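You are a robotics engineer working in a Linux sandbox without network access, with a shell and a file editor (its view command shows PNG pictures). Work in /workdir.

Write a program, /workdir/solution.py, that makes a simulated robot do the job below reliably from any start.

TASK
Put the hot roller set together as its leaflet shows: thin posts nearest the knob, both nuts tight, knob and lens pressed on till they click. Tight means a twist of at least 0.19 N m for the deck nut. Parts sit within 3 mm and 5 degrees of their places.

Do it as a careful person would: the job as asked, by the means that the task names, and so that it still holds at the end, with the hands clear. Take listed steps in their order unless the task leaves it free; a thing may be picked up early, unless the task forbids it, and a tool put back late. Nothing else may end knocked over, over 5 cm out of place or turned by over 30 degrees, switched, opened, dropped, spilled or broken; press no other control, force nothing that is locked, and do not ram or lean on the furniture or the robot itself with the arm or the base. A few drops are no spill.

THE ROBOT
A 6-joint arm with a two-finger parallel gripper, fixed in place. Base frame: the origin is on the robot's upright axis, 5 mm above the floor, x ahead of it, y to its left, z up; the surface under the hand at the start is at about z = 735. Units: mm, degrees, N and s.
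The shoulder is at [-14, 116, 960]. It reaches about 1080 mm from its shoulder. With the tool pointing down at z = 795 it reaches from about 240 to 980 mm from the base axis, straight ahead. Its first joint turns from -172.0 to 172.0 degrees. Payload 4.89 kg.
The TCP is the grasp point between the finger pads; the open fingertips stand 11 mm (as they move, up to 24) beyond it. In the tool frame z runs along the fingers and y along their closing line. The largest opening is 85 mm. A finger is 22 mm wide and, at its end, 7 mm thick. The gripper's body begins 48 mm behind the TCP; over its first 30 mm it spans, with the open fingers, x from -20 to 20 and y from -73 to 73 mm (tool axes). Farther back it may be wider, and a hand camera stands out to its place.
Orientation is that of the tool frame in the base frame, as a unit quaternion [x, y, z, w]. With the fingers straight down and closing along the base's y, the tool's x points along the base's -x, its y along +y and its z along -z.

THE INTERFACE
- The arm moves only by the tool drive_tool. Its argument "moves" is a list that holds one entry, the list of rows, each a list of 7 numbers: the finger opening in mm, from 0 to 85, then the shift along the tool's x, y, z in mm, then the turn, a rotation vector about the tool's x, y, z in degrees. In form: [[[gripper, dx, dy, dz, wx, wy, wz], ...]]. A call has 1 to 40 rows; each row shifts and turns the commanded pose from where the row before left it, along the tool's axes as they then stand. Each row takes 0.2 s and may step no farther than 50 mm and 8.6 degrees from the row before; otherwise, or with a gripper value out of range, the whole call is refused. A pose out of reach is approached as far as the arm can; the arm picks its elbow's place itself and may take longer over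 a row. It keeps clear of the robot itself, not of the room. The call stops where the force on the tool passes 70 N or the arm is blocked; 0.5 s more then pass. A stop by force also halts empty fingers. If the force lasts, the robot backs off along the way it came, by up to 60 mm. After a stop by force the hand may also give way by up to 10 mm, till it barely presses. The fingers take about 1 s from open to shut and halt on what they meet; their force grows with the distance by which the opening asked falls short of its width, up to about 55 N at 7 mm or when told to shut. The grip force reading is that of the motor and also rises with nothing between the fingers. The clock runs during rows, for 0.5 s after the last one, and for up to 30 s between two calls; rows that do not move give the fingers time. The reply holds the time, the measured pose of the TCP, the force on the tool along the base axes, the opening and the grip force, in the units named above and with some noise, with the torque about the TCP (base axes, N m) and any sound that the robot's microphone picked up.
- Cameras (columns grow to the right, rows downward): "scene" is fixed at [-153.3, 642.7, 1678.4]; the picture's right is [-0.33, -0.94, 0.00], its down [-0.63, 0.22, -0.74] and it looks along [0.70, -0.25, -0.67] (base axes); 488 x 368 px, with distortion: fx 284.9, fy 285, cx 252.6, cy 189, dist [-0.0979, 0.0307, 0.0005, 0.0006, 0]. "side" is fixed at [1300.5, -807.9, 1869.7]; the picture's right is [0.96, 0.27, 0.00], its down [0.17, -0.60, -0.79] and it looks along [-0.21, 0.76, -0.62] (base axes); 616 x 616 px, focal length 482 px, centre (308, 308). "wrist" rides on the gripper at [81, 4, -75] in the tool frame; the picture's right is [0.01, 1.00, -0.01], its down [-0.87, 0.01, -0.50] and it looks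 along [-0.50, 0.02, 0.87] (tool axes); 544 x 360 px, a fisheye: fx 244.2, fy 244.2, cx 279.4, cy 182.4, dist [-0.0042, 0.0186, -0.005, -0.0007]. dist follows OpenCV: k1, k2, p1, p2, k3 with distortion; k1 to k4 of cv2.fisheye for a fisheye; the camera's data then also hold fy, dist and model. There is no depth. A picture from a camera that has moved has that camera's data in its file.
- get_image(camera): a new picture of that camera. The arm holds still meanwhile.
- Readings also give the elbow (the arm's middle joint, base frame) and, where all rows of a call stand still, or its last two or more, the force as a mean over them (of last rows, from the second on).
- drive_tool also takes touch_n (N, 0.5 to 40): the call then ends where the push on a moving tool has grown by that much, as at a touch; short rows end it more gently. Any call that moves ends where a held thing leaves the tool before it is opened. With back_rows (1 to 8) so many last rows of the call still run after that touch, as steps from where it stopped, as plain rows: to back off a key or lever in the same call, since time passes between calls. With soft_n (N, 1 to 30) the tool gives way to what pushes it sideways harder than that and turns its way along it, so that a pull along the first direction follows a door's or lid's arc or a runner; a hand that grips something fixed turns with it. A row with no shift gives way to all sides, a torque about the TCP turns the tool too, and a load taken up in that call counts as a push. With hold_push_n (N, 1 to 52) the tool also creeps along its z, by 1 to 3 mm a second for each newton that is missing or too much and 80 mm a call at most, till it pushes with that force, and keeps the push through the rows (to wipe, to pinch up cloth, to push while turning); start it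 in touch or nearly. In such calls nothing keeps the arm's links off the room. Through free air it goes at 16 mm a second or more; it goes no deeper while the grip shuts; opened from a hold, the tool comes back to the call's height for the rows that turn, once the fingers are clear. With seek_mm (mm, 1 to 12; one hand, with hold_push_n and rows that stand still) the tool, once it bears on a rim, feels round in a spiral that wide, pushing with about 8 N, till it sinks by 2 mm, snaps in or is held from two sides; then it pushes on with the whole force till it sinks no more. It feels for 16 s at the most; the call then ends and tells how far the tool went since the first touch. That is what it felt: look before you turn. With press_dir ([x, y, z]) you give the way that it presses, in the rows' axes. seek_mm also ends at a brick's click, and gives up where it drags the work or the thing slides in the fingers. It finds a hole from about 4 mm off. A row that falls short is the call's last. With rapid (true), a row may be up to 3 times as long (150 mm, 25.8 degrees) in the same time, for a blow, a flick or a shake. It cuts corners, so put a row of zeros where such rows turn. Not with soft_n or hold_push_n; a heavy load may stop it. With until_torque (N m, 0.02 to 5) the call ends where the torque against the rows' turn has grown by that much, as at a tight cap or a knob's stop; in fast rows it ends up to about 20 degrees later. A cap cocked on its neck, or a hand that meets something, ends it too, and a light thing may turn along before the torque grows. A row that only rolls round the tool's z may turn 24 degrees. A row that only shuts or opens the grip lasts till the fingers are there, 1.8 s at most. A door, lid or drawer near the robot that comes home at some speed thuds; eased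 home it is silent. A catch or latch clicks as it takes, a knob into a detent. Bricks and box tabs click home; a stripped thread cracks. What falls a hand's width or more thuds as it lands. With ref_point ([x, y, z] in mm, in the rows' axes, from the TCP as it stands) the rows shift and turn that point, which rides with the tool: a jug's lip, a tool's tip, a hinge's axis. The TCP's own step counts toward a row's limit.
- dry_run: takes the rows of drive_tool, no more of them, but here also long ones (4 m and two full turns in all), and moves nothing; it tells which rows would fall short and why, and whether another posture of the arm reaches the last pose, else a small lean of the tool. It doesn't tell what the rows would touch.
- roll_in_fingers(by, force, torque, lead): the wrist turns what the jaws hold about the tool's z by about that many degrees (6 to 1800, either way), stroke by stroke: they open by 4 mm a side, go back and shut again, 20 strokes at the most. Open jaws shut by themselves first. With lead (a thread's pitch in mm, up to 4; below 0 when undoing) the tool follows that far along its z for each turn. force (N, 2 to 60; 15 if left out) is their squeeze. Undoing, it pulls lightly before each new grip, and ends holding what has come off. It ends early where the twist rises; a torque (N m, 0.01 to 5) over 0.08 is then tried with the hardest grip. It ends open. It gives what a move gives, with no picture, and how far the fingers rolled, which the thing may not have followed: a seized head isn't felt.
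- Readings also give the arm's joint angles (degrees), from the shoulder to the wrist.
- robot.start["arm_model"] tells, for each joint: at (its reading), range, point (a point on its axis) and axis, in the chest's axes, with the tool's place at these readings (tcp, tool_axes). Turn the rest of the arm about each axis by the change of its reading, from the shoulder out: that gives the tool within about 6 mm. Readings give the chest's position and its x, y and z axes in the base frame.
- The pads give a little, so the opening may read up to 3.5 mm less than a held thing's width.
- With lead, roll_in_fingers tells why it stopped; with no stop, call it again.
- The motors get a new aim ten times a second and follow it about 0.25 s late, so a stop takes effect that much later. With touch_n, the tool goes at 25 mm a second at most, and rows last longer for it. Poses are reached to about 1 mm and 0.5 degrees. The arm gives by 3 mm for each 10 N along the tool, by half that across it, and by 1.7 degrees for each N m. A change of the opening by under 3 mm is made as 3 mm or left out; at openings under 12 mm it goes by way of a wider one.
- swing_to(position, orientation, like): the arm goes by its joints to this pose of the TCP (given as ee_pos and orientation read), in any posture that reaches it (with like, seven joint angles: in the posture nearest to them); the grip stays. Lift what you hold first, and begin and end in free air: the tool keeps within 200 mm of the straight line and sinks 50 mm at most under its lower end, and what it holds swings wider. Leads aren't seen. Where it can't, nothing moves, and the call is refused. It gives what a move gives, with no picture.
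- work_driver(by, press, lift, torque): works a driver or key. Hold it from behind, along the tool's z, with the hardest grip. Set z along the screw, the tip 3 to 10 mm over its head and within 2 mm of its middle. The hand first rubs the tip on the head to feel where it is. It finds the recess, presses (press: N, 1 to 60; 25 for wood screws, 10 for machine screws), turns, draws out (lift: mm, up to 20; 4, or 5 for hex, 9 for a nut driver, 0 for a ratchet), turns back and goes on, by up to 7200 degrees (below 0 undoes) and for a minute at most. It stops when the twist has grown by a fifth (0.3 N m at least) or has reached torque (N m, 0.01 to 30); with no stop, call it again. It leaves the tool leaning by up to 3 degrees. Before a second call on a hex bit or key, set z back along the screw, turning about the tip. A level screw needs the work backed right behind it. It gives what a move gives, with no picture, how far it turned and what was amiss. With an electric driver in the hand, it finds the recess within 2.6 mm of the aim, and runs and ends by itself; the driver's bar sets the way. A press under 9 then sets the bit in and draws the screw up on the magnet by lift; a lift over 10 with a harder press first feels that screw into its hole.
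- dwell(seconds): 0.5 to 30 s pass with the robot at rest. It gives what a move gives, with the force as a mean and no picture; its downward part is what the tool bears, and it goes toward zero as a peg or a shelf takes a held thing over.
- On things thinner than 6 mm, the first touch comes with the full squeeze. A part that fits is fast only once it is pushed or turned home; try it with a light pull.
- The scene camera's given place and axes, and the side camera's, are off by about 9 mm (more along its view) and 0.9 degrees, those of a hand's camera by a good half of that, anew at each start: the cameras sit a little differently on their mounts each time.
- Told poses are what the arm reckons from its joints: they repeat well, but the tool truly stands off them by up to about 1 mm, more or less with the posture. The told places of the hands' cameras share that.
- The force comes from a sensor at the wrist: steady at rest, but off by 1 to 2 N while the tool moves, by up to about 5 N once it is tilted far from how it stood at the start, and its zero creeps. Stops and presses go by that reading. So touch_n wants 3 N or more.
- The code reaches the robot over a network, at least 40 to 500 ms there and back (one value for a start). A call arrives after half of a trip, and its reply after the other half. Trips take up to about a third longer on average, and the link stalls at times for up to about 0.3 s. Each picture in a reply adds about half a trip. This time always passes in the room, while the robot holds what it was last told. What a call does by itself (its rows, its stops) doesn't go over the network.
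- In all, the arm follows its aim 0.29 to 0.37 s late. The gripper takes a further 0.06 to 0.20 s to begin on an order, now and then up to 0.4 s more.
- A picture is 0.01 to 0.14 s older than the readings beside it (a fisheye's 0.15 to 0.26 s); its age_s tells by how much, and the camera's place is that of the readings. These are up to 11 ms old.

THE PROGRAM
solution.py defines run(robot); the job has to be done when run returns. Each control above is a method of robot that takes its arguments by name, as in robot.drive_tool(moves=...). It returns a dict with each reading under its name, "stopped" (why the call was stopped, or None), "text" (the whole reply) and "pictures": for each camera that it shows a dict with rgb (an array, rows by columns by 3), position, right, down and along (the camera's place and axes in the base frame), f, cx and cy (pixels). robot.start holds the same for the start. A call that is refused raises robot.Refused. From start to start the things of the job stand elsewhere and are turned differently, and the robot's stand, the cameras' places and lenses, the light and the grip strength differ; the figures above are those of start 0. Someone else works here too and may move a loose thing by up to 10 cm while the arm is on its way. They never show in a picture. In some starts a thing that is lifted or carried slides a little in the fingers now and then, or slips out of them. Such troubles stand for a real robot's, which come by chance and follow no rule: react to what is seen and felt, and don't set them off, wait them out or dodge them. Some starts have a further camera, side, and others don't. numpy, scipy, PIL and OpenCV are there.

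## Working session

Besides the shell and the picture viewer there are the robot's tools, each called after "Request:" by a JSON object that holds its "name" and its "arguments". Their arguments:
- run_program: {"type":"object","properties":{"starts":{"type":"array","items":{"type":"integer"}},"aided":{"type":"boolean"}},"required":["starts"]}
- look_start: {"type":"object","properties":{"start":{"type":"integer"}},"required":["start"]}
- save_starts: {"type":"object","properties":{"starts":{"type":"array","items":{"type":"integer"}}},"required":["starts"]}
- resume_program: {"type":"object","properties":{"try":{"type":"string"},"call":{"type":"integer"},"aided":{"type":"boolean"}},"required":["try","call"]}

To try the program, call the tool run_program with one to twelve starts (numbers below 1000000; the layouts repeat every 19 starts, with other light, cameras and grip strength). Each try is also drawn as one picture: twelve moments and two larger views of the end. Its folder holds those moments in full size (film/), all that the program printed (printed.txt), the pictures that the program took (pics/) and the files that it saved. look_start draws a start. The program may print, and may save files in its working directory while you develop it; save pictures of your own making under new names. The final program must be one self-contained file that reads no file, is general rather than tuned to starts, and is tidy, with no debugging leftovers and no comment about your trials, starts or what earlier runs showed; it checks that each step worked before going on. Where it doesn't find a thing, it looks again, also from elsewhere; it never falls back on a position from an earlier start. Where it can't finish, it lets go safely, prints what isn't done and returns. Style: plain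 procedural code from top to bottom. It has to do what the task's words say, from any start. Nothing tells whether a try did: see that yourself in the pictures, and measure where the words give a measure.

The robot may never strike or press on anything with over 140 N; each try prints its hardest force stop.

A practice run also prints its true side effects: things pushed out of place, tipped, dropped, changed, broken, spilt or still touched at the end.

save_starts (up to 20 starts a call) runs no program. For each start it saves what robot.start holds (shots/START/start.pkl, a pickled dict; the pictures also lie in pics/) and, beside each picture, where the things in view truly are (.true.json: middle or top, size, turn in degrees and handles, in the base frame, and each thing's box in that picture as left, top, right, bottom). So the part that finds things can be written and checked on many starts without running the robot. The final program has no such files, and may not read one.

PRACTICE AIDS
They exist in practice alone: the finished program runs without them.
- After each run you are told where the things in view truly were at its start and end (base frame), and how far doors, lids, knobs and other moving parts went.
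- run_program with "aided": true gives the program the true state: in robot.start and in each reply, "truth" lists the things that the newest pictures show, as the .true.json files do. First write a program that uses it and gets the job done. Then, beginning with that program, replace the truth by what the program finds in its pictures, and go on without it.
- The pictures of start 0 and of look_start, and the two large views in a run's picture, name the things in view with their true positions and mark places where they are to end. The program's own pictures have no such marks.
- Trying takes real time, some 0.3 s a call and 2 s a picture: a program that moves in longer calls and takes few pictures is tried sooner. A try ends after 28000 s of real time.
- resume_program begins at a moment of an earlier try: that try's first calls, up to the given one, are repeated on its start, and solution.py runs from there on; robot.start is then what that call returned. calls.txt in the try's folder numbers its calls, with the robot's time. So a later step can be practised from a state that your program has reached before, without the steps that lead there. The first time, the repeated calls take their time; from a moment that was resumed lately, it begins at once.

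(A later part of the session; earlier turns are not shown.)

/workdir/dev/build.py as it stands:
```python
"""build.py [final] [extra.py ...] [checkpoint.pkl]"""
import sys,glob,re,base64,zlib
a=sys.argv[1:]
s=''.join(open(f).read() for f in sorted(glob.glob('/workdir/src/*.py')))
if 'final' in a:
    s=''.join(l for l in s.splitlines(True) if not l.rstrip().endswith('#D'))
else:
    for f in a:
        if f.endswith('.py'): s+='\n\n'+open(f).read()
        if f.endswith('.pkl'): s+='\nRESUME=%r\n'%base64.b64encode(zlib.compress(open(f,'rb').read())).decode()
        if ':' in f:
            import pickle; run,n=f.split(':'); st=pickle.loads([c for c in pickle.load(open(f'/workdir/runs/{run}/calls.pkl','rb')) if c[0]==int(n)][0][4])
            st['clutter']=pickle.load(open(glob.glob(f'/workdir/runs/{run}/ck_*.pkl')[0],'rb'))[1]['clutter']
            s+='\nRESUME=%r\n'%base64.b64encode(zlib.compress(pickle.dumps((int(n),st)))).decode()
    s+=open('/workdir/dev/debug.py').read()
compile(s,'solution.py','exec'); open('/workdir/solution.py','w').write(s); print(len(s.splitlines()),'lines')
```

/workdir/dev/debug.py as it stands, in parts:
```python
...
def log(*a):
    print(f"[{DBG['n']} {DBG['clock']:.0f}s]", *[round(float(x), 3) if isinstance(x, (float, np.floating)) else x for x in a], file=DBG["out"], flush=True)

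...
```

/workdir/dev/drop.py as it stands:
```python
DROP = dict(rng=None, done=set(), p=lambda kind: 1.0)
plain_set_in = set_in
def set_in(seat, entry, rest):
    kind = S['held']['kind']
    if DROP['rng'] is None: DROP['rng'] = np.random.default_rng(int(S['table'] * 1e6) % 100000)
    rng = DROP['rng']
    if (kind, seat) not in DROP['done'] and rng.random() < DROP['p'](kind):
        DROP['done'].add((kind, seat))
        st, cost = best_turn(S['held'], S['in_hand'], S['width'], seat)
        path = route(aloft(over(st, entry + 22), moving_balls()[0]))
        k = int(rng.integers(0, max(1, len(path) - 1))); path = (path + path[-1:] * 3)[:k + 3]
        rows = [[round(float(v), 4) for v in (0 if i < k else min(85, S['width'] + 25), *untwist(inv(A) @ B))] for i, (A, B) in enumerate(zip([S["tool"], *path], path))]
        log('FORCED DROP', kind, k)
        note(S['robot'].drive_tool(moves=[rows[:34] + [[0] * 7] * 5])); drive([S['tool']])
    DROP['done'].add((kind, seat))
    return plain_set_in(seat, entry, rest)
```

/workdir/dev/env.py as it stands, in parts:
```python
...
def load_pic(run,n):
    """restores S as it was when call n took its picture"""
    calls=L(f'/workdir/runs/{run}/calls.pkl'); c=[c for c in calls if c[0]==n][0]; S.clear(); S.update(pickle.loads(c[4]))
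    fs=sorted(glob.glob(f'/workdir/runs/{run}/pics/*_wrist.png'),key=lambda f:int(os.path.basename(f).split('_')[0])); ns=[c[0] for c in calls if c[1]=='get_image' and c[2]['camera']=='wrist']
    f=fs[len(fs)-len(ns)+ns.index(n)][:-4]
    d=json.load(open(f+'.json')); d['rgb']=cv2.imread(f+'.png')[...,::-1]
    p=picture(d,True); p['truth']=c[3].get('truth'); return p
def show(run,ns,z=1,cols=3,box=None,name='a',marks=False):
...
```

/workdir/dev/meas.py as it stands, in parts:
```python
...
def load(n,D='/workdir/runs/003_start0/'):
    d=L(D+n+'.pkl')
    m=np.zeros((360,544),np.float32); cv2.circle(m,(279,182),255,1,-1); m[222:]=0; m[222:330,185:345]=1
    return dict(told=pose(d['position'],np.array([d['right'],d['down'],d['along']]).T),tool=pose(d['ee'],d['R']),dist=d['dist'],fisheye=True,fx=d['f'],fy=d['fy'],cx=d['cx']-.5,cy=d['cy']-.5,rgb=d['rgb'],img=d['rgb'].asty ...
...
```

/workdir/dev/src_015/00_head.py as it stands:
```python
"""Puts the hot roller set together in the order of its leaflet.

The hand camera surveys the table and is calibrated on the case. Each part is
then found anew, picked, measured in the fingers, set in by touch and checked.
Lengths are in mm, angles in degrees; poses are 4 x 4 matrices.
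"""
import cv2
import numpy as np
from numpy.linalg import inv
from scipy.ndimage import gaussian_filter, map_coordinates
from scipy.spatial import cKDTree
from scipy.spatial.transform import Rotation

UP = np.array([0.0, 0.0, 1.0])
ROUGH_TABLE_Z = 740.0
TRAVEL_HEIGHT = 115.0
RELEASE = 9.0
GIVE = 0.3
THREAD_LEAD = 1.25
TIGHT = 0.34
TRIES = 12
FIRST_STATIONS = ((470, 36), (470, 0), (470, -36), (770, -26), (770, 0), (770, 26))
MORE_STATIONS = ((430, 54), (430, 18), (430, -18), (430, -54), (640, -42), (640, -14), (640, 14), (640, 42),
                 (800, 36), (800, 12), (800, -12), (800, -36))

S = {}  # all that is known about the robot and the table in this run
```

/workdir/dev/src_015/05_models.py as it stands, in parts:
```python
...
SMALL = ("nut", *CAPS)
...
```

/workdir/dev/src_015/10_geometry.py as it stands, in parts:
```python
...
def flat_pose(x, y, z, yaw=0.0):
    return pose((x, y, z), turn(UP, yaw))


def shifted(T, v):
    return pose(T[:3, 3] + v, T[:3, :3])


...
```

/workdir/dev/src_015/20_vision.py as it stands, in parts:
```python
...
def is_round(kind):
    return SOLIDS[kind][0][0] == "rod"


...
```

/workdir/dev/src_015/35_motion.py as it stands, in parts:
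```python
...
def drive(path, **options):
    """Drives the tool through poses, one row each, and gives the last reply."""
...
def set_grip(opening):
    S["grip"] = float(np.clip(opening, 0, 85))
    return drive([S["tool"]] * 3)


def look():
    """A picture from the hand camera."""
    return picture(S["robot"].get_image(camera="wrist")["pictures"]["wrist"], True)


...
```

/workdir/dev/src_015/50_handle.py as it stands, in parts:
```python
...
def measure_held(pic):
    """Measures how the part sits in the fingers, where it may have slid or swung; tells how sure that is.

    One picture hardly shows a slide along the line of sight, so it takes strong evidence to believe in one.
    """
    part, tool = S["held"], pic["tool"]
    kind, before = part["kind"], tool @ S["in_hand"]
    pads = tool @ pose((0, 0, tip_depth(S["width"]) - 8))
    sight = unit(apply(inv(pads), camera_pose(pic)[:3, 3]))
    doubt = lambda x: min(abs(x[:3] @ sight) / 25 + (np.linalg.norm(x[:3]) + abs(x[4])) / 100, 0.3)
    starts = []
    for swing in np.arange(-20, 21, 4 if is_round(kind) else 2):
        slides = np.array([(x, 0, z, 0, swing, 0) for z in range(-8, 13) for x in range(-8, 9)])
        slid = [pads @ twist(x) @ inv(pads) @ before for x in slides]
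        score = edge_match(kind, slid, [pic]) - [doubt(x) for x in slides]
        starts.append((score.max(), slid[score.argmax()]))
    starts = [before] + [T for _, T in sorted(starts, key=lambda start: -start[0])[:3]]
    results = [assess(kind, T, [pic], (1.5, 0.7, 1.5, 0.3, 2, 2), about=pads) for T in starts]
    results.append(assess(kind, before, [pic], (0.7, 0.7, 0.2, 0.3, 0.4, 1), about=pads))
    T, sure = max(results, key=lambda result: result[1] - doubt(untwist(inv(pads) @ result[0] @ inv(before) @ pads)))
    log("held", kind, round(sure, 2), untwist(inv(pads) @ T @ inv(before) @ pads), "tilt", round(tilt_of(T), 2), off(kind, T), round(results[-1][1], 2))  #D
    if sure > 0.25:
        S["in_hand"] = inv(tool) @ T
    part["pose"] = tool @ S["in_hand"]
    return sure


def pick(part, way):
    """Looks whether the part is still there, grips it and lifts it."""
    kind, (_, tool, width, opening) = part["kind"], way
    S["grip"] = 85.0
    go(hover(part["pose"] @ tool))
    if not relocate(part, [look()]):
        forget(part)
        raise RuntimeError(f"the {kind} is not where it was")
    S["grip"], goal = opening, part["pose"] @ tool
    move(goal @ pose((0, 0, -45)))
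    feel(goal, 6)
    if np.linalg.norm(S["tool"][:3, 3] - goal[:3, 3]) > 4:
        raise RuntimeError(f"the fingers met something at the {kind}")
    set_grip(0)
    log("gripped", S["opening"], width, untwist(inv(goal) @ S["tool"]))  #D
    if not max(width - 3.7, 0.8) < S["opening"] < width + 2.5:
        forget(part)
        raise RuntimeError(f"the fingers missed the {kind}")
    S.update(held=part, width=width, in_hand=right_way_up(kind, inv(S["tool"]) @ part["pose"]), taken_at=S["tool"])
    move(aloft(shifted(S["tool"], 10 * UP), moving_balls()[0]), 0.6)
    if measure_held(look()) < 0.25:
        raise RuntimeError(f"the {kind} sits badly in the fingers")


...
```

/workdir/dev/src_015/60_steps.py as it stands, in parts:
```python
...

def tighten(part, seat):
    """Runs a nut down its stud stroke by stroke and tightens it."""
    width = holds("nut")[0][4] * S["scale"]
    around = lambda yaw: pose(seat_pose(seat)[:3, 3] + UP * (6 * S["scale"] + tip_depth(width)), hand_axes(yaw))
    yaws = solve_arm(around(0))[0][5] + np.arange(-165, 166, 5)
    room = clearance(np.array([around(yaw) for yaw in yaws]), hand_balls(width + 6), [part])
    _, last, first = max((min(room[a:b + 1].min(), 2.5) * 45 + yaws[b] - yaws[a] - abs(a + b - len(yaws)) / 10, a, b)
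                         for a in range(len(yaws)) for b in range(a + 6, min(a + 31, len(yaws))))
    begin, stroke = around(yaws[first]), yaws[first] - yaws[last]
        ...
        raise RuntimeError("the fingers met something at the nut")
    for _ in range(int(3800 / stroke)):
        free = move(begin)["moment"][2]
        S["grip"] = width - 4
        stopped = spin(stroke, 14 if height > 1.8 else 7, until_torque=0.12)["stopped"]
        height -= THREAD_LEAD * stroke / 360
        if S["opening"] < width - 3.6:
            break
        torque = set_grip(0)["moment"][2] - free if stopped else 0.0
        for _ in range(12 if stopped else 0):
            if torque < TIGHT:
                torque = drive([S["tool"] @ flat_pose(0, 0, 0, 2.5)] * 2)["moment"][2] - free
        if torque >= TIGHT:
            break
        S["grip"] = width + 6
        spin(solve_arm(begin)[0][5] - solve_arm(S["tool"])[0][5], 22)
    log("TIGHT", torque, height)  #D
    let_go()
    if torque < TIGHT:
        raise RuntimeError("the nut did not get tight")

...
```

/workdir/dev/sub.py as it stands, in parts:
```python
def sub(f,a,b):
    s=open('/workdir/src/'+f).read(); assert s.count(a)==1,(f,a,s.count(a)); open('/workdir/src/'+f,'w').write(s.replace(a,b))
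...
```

```bash
cd /workdir && cat > dev/nuts.py <<'E'
import sys,pickle,glob,numpy as np
from scipy.spatial.transform import Rotation as R
yaw=lambda M: np.degrees(np.arctan2(M[1,0],M[0,0]))
for d in sorted(sum([glob.glob(f'/workdir/runs/{r}_start*') for r in sys.argv[1:]],[])):
    calls=pickle.load(open(d+'/calls.pkl','rb'))
    L=open(d+'/log.txt').read().splitlines()
    num=lambda l:int(l.split()[0][1:])
    arcs=[num(l) for l in L if '] arc' in l]; ts=[num(l) for l in L if '] TIGHT' in l]
    for a,t in zip(arcs,ts):
        c0=pickle.loads([c for c in calls if c[4] and c[0]<=a][-1][4])['case']
        nx=[num(l) for l in L if '] plan' in l and num(l)>t]
        later=[c for c in calls if c[4] and c[0]>(nx[0] if nx else t+3)]
        c1=pickle.loads(later[0][4])['case'] if later else c0
        seq=[]
        for n,name,kw,r,_ in calls:
            if a<n<=t and name=='drive_tool':
                rows=np.array(kw['moves'][0])
                if 'until_torque' in kw and r['stopped']: seq.append('S%.0f'%rows[-1,6])
                if rows[-1,0]==0: seq.append('%d'%round(100*r['moment'][2]))
        print(d[-7:],'turn %.1f'%((yaw(c1)-yaw(c0)+180)%360-180),' '.join(seq))
E
python3 dev/nuts.py 014 015; grep -h 'until_torque' runs/015_start44/log.txt | grep -i stop | cut -c1-330 | head -3
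```

```text
start23 turn -0.0 S7 -3 15 18 25 33 34
start23 turn -0.0 S7 -5 0 -3 4 5 10 17 18 23 30 30 29 39
start25 turn -0.1 S7 6 8 16 14 19 32
start25 turn -0.1 S7 -6 0 12 5 -2 -1 -13 16 38
start26 turn 0.0 S7 -2 24 15 31 29 22 40
start26 turn -0.2 S7 -4 9 10 7 12 23 24 13 36
start31 turn 1.8 S7 5 16 19 21 26 10 34 43
start31 turn -0.2 S7 4 17 12 17 25 37 30 44
start32 turn -0.1 S7 2 19 2 6 27 21 41
start32 turn 0.2 S7 18 31 16 18 36
start33 turn -0.1 S7 5 20 2 22 32 10 14 35
start33 turn -0.0 S7 9 -6 1 -3 18 25 30 35 25 32 19 52
start34 turn -0.1 S7 20 8 14 31 29 17 50
start34 turn -0.1 S7 4 20 21 17 19 31 44
start35 turn 0.3 S7 -7 -1 5 20 24 4 18 11 18 16 25 29 22 S7 4 29 37
start35 turn 0.1 S7 -8 11 7 21 15 24 38
start36 turn -0.2 S7 -2 7 17 -13 18 36
start36 turn -0.5 S7 -3 5 3 5 14 2 15 26 33
start37 turn -0.2 S7 -6 4 9 4 14 11 19 34
start37 turn -0.8 S7 -6 5 5 23 4 20 37
start38 turn -0.6 S7 8 7 15 6 17 11 38
start38 turn -1.0 S7 -2 3 -4 17 -1 12 22 39
start39 turn -0.2 S7 1 2 -5 12 2 35
start39 turn -0.3 S7 2 9 17 9 19 27 20 33
start40 turn 0.1 S7 -3 14 16 21 18 33
start40 turn -0.3 S7 -8 9 14 18 28 1 12 42
start41 turn -0.0 S7 12 12 22 -1 22 36
start41 turn -0.7 S7 11 -10 -4 18 19 35
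start42 turn 0.1 S7 -2 11 32 18 37
start42 turn -0.1 S7 -1 5 4 15 21 18 24 19 31 34
start43 turn 0.4 S7 5 17 20 12 25 24 25 29 29 43
start43 turn -0.5 S7 -9 7 17 17 14 24 39
start44 turn -2.0 S7 -9 5 18 24 -3 32 37
start44 turn -22.6 S7 -4 9 19 -13 24 -7 -19 -12 -11 -5 -15 -18 -28 S7 -8 0 -12 28 22 23 45
start45 turn -13.7 S7 -9 1 20 17 12 19 8 10 -7 -4 26 5 16 S7 8 36
start45 turn -18.0 S7 -2 -8 4 3 21 -16 27 -24 -13 -12 -19 30 32 S7 -5 35
start46 turn -0.6 S7 -1 10 15 19 22 29 27 21 33
start46 turn -0.3 S7 -3 6 12 17 20 28 35
start47 turn -0.1 S7 10 15 16 18 23 30 20 16 21 43
start47 turn -0.2 S7 10 15 12 10 16 20 30 32 13 31 35
start48 turn 0.2 S7 0 13 19 20 19 25 33
start48 turn -0.4 S7 -1 22 22 22 30 35
start49 turn 0.1 S7 2 9 13 22 24 35
start49 turn -0.1 S7 9 14 13 26 21 27 33 28 29 27 28 27 24 S7 3 33 38
[164 385s]    > drive_tool {'until_torque': 0.12} F [0.5, 0.2, 0.4] M [-0.04, 0.33, -0.15] open 27.1 stopped in row 15: the torque grew by the amount asked; the commanded pose is now the measured one
[259 606s]    > drive_tool {'until_torque': 0.12} F [0.5, 0.5, 0.6] M [-0.02, 0.31, -0.18] open 27.1 stopped in row 19: the torque grew by the amount asked; the commanded pose is now the measured one
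[275 626s]    > drive_tool {'until_torque': 0.12} F [2.3, 0.0, -0.1] M [-0.03, -0.02, -0.37] open 26.7 stopped in row 3: the torque grew by the amount asked; the commanded pose is now the measured one
```

```bash
cd /workdir && python3 - <<'E'
import pickle,numpy as np
calls=pickle.load(open('runs/015_start44/calls.pkl','rb'))
idx=[i for i,c in enumerate(calls) if c[2].get('hold_push_n')]
for i in idx[:3]:
    for n,name,kw,r,_ in calls[i-1:i+3]:
        if name=='drive_tool':
            rows=np.array(kw['moves'][0]); print(n,{k:v for k,v in kw.items() if k!='moves'},len(rows),'dz %.2f'%rows[:,3].sum(),'z',r['ee_pos'][2],'Fz',r.get('mean force',r['contact_force'])[2],(r['stopped'] or '')[:90])
    print()
print(calls[idx[0]][3]['text'][:900])
E
```

```text
467 {'touch_n': 4} 10 dz 16.72 z 804.5 Fz 1.8 stopped in row 9: the force on the tool changed by as much as was asked; the commanded pos
468 {'hold_push_n': 20} 12 dz 0.00 z 802.9 Fz 17.59 
469 {} 1 dz -4.98 z 803.0 Fz 10.7 
470 {} 5 dz -70.33 z 868.7 Fz -0.6 

485 {'touch_n': 4} 7 dz 14.49 z 799.0 Fz 0.9 stopped in row 4: the force on the tool changed by as much as was asked; the commanded pos
486 {'hold_push_n': 7} 4 dz 0.00 z 799.0 Fz 6.25 
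487 {} 1 dz -1.57 z 799.0 Fz 3.3 
488 {'hold_push_n': 8, 'seek_mm': 3} 4 dz 0.00 z 791.0 Fz 7.12 stopped in row 4: it sank and bears again, or is held from two sides; the commanded pose i

487 {} 1 dz -1.57 z 799.0 Fz 3.3 
488 {'hold_push_n': 8, 'seek_mm': 3} 4 dz 0.00 z 791.0 Fz 7.12 stopped in row 4: it sank and bears again, or is held from two sides; the commanded pose i
489 {} 3 dz 0.00 z 791.0 Fz 0.63 
490 {} 7 dz -82.46 z 873.0 Fz 0.1 

clock: 989.4
ee_pos: [521.1, 564.3, 802.9]
orientation: [-0.34, 0.94, 0.0, -0.002]
contact_force: [-3.4, -3.7, 20.8]
mean force: [-2.71, -2.94, 17.59]
moment: [-0.13, 0.21, -0.01]
opening: 0.0
grip_force: 66.2
joint angles: [40.1, 43.8, 0.0, 80.6, 124.2, 89.9, 0.3]
elbow: [281.0, 194.9, 1267.0]
joints allow a turn about the tool's z of: [170.0, -170.0]
chest position: [-0.3, -0.4, 960.1]
chest axes: [[1.0, 0.0, 0.0004], [0.0, 1.0, 0.0005], [-0.0004, -0.0005, 1.0]]
heard: snap
```

```bash
cd /workdir && grep -E 'stock .*heater|relocate .*heater|gripped' runs/015_start45/log.txt | head -12 | cut -c1-200; grep -h -E 'relocate .*heater' runs/01[45]_start*/log.txt | awk '{print $6}' | sort -n | tr '\n' ' '; echo; grep -h -E 'stock .*heater' runs/01[45]_start*/log.txt | sed 's/ERR.*//' | awk '{print $NF}' | sort -n | tr '\n' ' '; cat dev/env.py | head -60
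```

```text
[23 47s] stock thin heater [173.7  403.52] 125.7 0.78 
[23 47s] stock thick heater [321.01 536.96] 146.2 0.73 
[23 47s] stock medium heater [427.63 623.53] 40.8 0.71 
[25 72s] relocate thin heater 0.72 0.72 [ 0.14 -0.3   0.    0.    0.    0.16] 
[28 80s] gripped 10.4 10.28 [ 0.04  0.39 -0.12 -0.04 -0.25  0.11]
[42 108s] relocate medium heater 0.82 0.82 [0.41 0.07 0.   0.   0.   0.04] 
[45 116s] gripped 14.5 14.392 [-0.44  0.28  0.36 -0.1   0.05 -0.  ]
[118 304s] relocate medium heater 0.53 0.53 [-0.3  -1.92  0.    0.    0.    3.95] 
[121 312s] gripped 14.5 14.392 [-0.1  -0.01 -0.44 -0.    0.    0.09]
[135 339s] relocate thick heater 0.73 0.73 [ 0.25 -0.48  0.    0.    0.   -0.02] 
[138 347s] gripped 18.4 18.503 [-0.28  0.22  0.37 -0.05  0.1  -0.  ]
[155 380s] gripped 57.6 57.566 [-0.51  0.95  0.04  0.03  0.25  0.02]
0.49 0.53 0.56 0.64 0.65 0.65 0.65 0.66 0.66 0.66 0.67 0.67 0.67 0.68 0.69 0.69 0.69 0.69 0.69 0.69 0.69 0.69 0.7 0.7 0.7 0.7 0.7 0.7 0.7 0.7 0.7 0.71 0.71 0.71 0.71 0.71 0.72 0.73 0.73 0.73 0.73 0.73 0.73 0.73 0.73 0.73 0.74 0.74 0.75 0.75 0.75 0.75 0.75 0.75 0.75 0.75 0.76 0.76 0.77 0.77 0.77 0.78 0.78 0.78 0.79 0.79 0.8 0.8 0.8 0.8 0.8 0.81 0.82 
0.63 0.63 0.64 0.64 0.65 0.66 0.66 0.67 0.67 0.67 0.67 0.68 0.68 0.69 0.69 0.7 0.7 0.7 0.7 0.7 0.7 0.7 0.7 0.7 0.71 0.71 0.71 0.71 0.71 0.71 0.71 0.71 0.71 0.71 0.71 0.71 0.71 0.72 0.72 0.72 0.72 0.73 0.73 0.73 0.73 0.74 0.74 0.74 0.74 0.74 0.74 0.75 0.75 0.75 0.76 0.76 0.77 0.77 0.77 0.78 0.79 0.79 0.79 0.79 0.8 0.8 0.8 0.81 import sys,glob,pickle,json,types,time,os
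sys.path.insert(0,'/workdir/dev')
from tools import mont,W,L,up,gam
for f in sorted(glob.glob('/workdir/src/*.py')): exec(compile(open(f).read(),f,'exec'))
np.set_printoptions(suppress=True,precision=2,linewidth=200)
NAMES={'roller case':'case','roller deck':'deck','roller lid':'lid','deck nut':'nut'}
def truth(s):
    T={}
    for c in ['scene','wrist','side']:
        for t in json.load(open(f'/workdir/shots/{s%19}/pics/000_{c}.true.json'))['things']: T[(t['name'],tuple(t['centre']))]=dict(t,kind=NAMES.get(t['name'],t['name'].replace('hot ','').replace('post ','')))
    return list(T.values())
def load_survey(s):
    d=L(f'/workdir/shots/{s}/start.pkl'); S.clear()
    S.update(robot=types.SimpleNamespace(start=d),mount_error=np.eye(4),scale=1.0,table=ROUGH_TABLE_Z); read_arm_model(d['arm_model'])
    pics=[]
    for o in L(f'/workdir/runs/005_start{s}/survey.pkl'):
        S['tool']=o['tool']; S['opening']=o['opening']; pics.append(picture(o['data'],True))
    return pics
def draw(pic,items,z=2,screens=(),crop=None):
    im=gam(pic['rgb']).copy(); im[pic['free']==0]//=2; im=up(im,z); U=[]
    for kind,T in items:
        p,uv,n=outline(kind,T,pic,screens); U.append(uv)
        for u in (uv+.5)*z-.5: cv2.circle(im,(int(round(u[0])),int(round(u[1]))),1,(255,255,0),-1)
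    if crop is not None:
        U=np.vstack(U); lo=np.maximum((U.min(0)-crop)*z,0).astype(int); hi=((U.max(0)+crop)*z).astype(int); im=im[lo[1]:hi[1],lo[0]:hi[0]]
    return im
def log(*a): print(*[round(float(x),3) if isinstance(x,(float,np.floating)) else x for x in a])
def off(k,T): return ''
def checkpoint(t): pass
def load_pic(run,n):
    """restores S as it was when call n took its picture"""
    calls=L(f'/workdir/runs/{run}/calls.pkl'); c=[c for c in calls if c[0]==n][0]; S.clear(); S.update(pickle.loads(c[4]))
    fs=sorted(glob.glob(f'/workdir/runs/{run}/pics/*_wrist.png'),key=lambda f:int(os.path.basename(f).split('_')[0])); ns=[c[0] for c in calls if c[1]=='get_image' and c[2]['camera']=='wrist']
    f=fs[len(fs)-len(ns)+ns.index(n)][:-4]
    d=json.load(open(f+'.json')); d['rgb']=cv2.imread(f+'.png')[...,::-1]
    p=picture(d,True); p['truth']=c[3].get('truth'); return p
def show(run,ns,z=1,cols=3,box=None,name='a',marks=False):
    ims=[]
    for n in ns:
        p=load_pic(run,n); im=up(gam(p['rgb']),z)
        if marks:
            if S['held'] is not None: S['held']['pose']=p['tool']@S['in_hand']
            im=draw(p,[(q['kind'],q['pose']) for q in S['parts'] if gap(q['pose'],p['tool'])<250],z)
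        if box: im=im[int(box[1]*z):int(box[3]*z),int(box[0]*z):int(box[2]*z)].copy()
        cv2.putText(im,str(n),(4,16),0,0.6,(255,255,0),2); ims.append(im)
    W(name,mont(ims,cols))
def first_pics(run,count=11):
    ns=[c[0] for c in L(f'/workdir/runs/{run}/calls.pkl') if c[1]=='get_image'][:count]
    pics=[load_pic(run,n) for n in ns]; S.update(scale=1.0,mount_error=np.eye(4),table=ROUGH_TABLE_Z); return pics
import re
def events(run,pat):
    return [(int(m[1]),l.strip()) for l in open(f'/workdir/runs/{run}/log.txt') for m in [re.match(r'\[(\d+) \d+s\] '+pat,l)] if m]
def cropat(im,u,r,z):
    im=cv2.copyMakeBorder(im,r*z,r*z,r*z,r*z,cv2.BORDER_CONSTANT); u=np.round(u).astype(int)+r
    return im[(u[1]-r)*z:(u[1]+r)*z,(u[0]-r)*z:(u[0]+r)*z].copy()
_L=L; _cache={}
def L(f):
    if f not in _cache: _cache[f]=_L(f)
    return _cache[f]
def clutter_of(run):
```

```bash
cd /workdir && python3 - <<'E'
exec(open('dev/env.py').read())
show('015_start45',[42,47,51,60],z=1,cols=2,marks=True)
E
grep -h -E '\] held ' runs/01[45]_start*/log.txt | sed -E 's/^\[[0-9]+ [0-9]+s\] held (thin |medium |thick |small |large )?//' | awk '{a[$1]=a[$1]" "$2} END{for(k in a){n=split(a[k],v," "); for(i=1;i<=n;i++)for(j=i+1;j<=n;j++)if(v[j]+0<v[i]+0){t=v[i];v[i]=v[j];v[j]=t}; printf "%s n=%d:",k,n; for(i=1;i<=12;i++) printf " %s",v[i]; print " median",v[int(n/2)]}}'
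```

```text
heater n=206: 0.28 0.29 0.3 0.31 0.32 0.54 0.62 0.63 0.67 0.67 0.68 0.68 median 0.74
nut n=132: 0.35 0.37 0.39 0.39 0.4 0.4 0.41 0.43 0.43 0.43 0.44 0.45 median 0.62
lid n=66: 0.33 0.43 0.5 0.54 0.55 0.58 0.58 0.59 0.59 0.59 0.6 0.61 median 0.69
roller n=599: 0.56 0.58 0.59 0.59 0.59 0.6 0.6 0.6 0.6 0.61 0.62 0.62 median 0.69
lens n=66: 0.51 0.71 0.72 0.72 0.73 0.73 0.73 0.73 0.73 0.74 0.74 0.75 median 0.82
deck n=70: 0.75 0.77 0.78 0.78 0.78 0.78 0.78 0.8 0.81 0.81 0.81 0.81 median 0.84
knob n=68: 0.21 0.56 0.56 0.56 0.57 0.58 0.58 0.59 0.61 0.62 0.63 0.63 median 0.71
```

View /workdir/v/a.png

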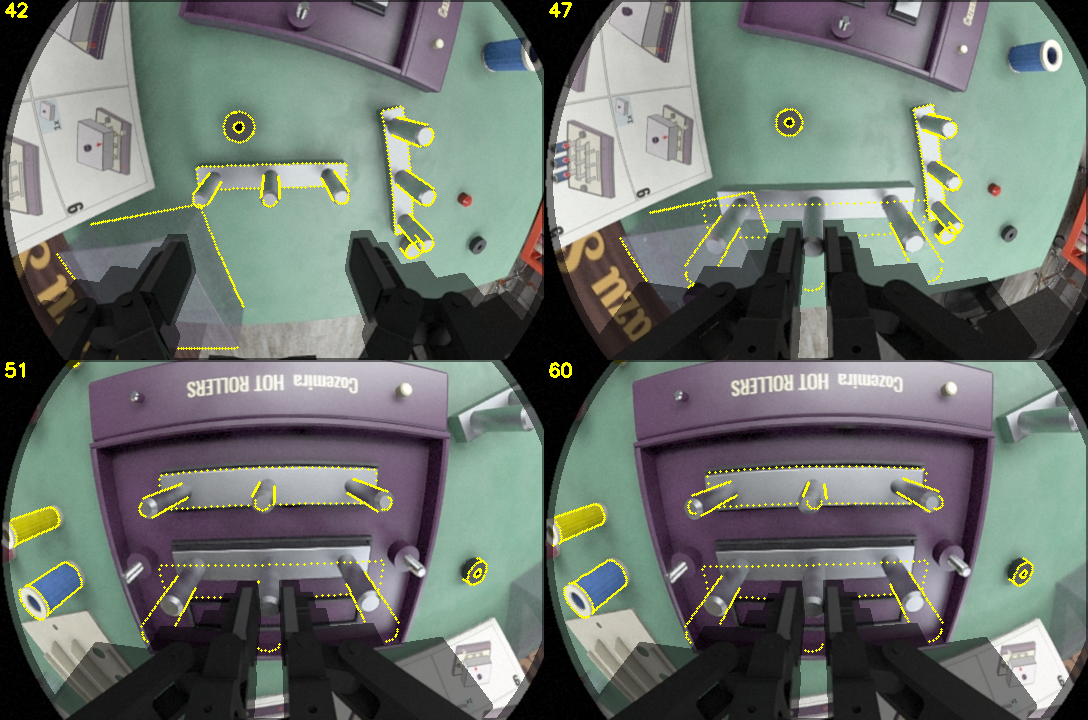

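```bash
cd /workdir && python3 - <<'E'
import sys; sys.path.insert(0,'dev')
from sub import sub
sub('50_handle.py','''    starts = []
    for swing in np.arange(-20, 21, 4 if is_round(kind) else 2):
        slides = np.array([(x, 0, z, 0, swing, 0) for z in range(-8, 13) for x in range(-8, 9)])
''','''    starts, deepest = [], 12 if kind in SMALL else 16 if kind in ("deck", "lid") else 30
    for swing in np.arange(-20, 21, 4 if is_round(kind) else 2):
        slides = np.array([(x, 0, z, 0, swing, 0) for z in range(-8, deepest + 1) for x in range(-8, 9)])
''')
sub('50_handle.py','''    if measure_held(look()) < 0.25:
''','''    if measure_held(look()) < (0.25 if kind in (*SMALL, "lid") else 0.4):
''')
sub('00_head.py','TIGHT = 0.34\n','TIGHT, WELL_TIGHT = 0.25, 0.34  # N m; the job asks for 0.19\n')
sub('60_steps.py','''def tighten(part, seat):''','''def final_turn(free):
    """Turns a seated nut on in small steps, till a little past tight; gives the highest twist felt.

    The hand bears down on the nut meanwhile, so that the case doesn't turn along.
    """
    torques = [set_grip(0)["moment"][2] - free]
    drive([shifted(S["tool"], -3 * UP)] * 2)
    while len(torques) < 13 and max(torques) < WELL_TIGHT and max(torques[:-2], default=0) < TIGHT:
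        torques.append(drive([S["tool"] @ flat_pose(0, 0, 0, 2.5)] * 2)["moment"][2] - free)
    return max(torques)


def tighten(part, seat):''')
sub('60_steps.py','''        torque = set_grip(0)["moment"][2] - free if stopped else 0.0
        for _ in range(12 if stopped else 0):
            if torque < TIGHT:
                torque = drive([S["tool"] @ flat_pose(0, 0, 0, 2.5)] * 2)["moment"][2] - free
''','''        torque = final_turn(free) if stopped else 0.0
''')
E
python3 - <<'E'
exec(open('/workdir/dev/env.py').read())
for n in (47,49,51,30):
    p=load_pic('015_start45',n); t=time.time(); measure_held(p); print(time.time()-t)
E
cat dev/heldbench.py | head -30
```

```text
held medium heater 0.78 [-0.7   0.38 24.51 -0.18 -0.55  0.2 ] tilt 0.66  0.3
1.2110776901245117
held medium heater 0.73 [ 0.17  0.22 24.08 -0.11 -0.4   0.35] tilt 0.43  0.31
1.1608030796051025
held medium heater 0.69 [ 0.03 -0.32 24.15  0.11 -0.16 -0.15] tilt 0.22  0.29
1.157378911972046
held thin heater 0.75 [-0.28  0.11  0.36 -0.04 -0.54  0.17] tilt 0.44  0.73
1.133531093597412
exec(open('/workdir/dev/env.py').read())
def things(tr): return (tr['things'] if isinstance(tr,dict) else tr) or []
if not os.path.exists('/tmp/heldbench.pkl'):
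    B=[]; lg=log; log=lambda *a:0
    for s in (19,20,21,22,24,27,28,29,30):
        run=f'013_start{s}'; seq=None; calls={c[0]:c for c in L(f'/workdir/runs/{run}/calls.pkl')}
        for n,l in events(run,'(gripped|held|touch|TROUBLE|lowered)'):
            w=l.split('] ')[1]
            if w.startswith('gripped'): seq=[]; B.append((s,n,seq)); g=n
            elif w.startswith('held') and seq is not None:
                fix=None
                if not seq and 'lens' in w:
                    p=load_pic(run,g-3); q=[q for q in S['parts'] if q['kind']=='lens'][0]; relocate(q,[p]); r=calls[g][3]
                    fix=inv(pose(r['ee_pos'],Rotation.from_quat(r['orientation']).as_matrix()))@q['pose']
                p=load_pic(run,n); p['free']=p['free'].astype(np.uint8)
                if fix is not None: S['in_hand']=fix
                seq.append((p,dict(S)))
            else: seq=None
        _cache.clear()
    pickle.dump(B,open('/tmp/heldbench.pkl','wb'))
B=pickle.load(open('/tmp/heldbench.pkl','rb'))
def bench(kinds):
    global log
    log=lambda *a:0; R={}
    for s,n,seq in B:
        if not seq or seq[0][1]['held']['kind'] not in kinds: continue
        h0=h=seq[0][1]['in_hand']; su=[]
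        for p,st in seq:
            S.clear(); S.update(st,in_hand=h); p=dict(p,free=p['free'].astype(np.float32)); su.append(measure_held(p)); h=S['in_hand']
        k=S['held']['kind']; d=np.r_[h[:3,3]-h0[:3,3],untwist(h@inv(h0))[4]]
```

```bash
cd /workdir && sed -i 's/p=lambda kind: 1.0/p=lambda kind: 0.15 if kind in ROLLERS else 0.35/; s/moving_balls()\[0\]))$/moving_balls()[0])) or [S["tool"]]/' dev/drop.py && grep -n 'route\|lambda' dev/drop.py && python3 dev/build.py dev/drop.py
```

```text
1:DROP = dict(rng=None, done=set(), p=lambda kind: 0.15 if kind in ROLLERS else 0.35)
10:        path = route(aloft(over(st, entry + 22), moving_balls()[0])) or [S["tool"]]
1976 lines
```

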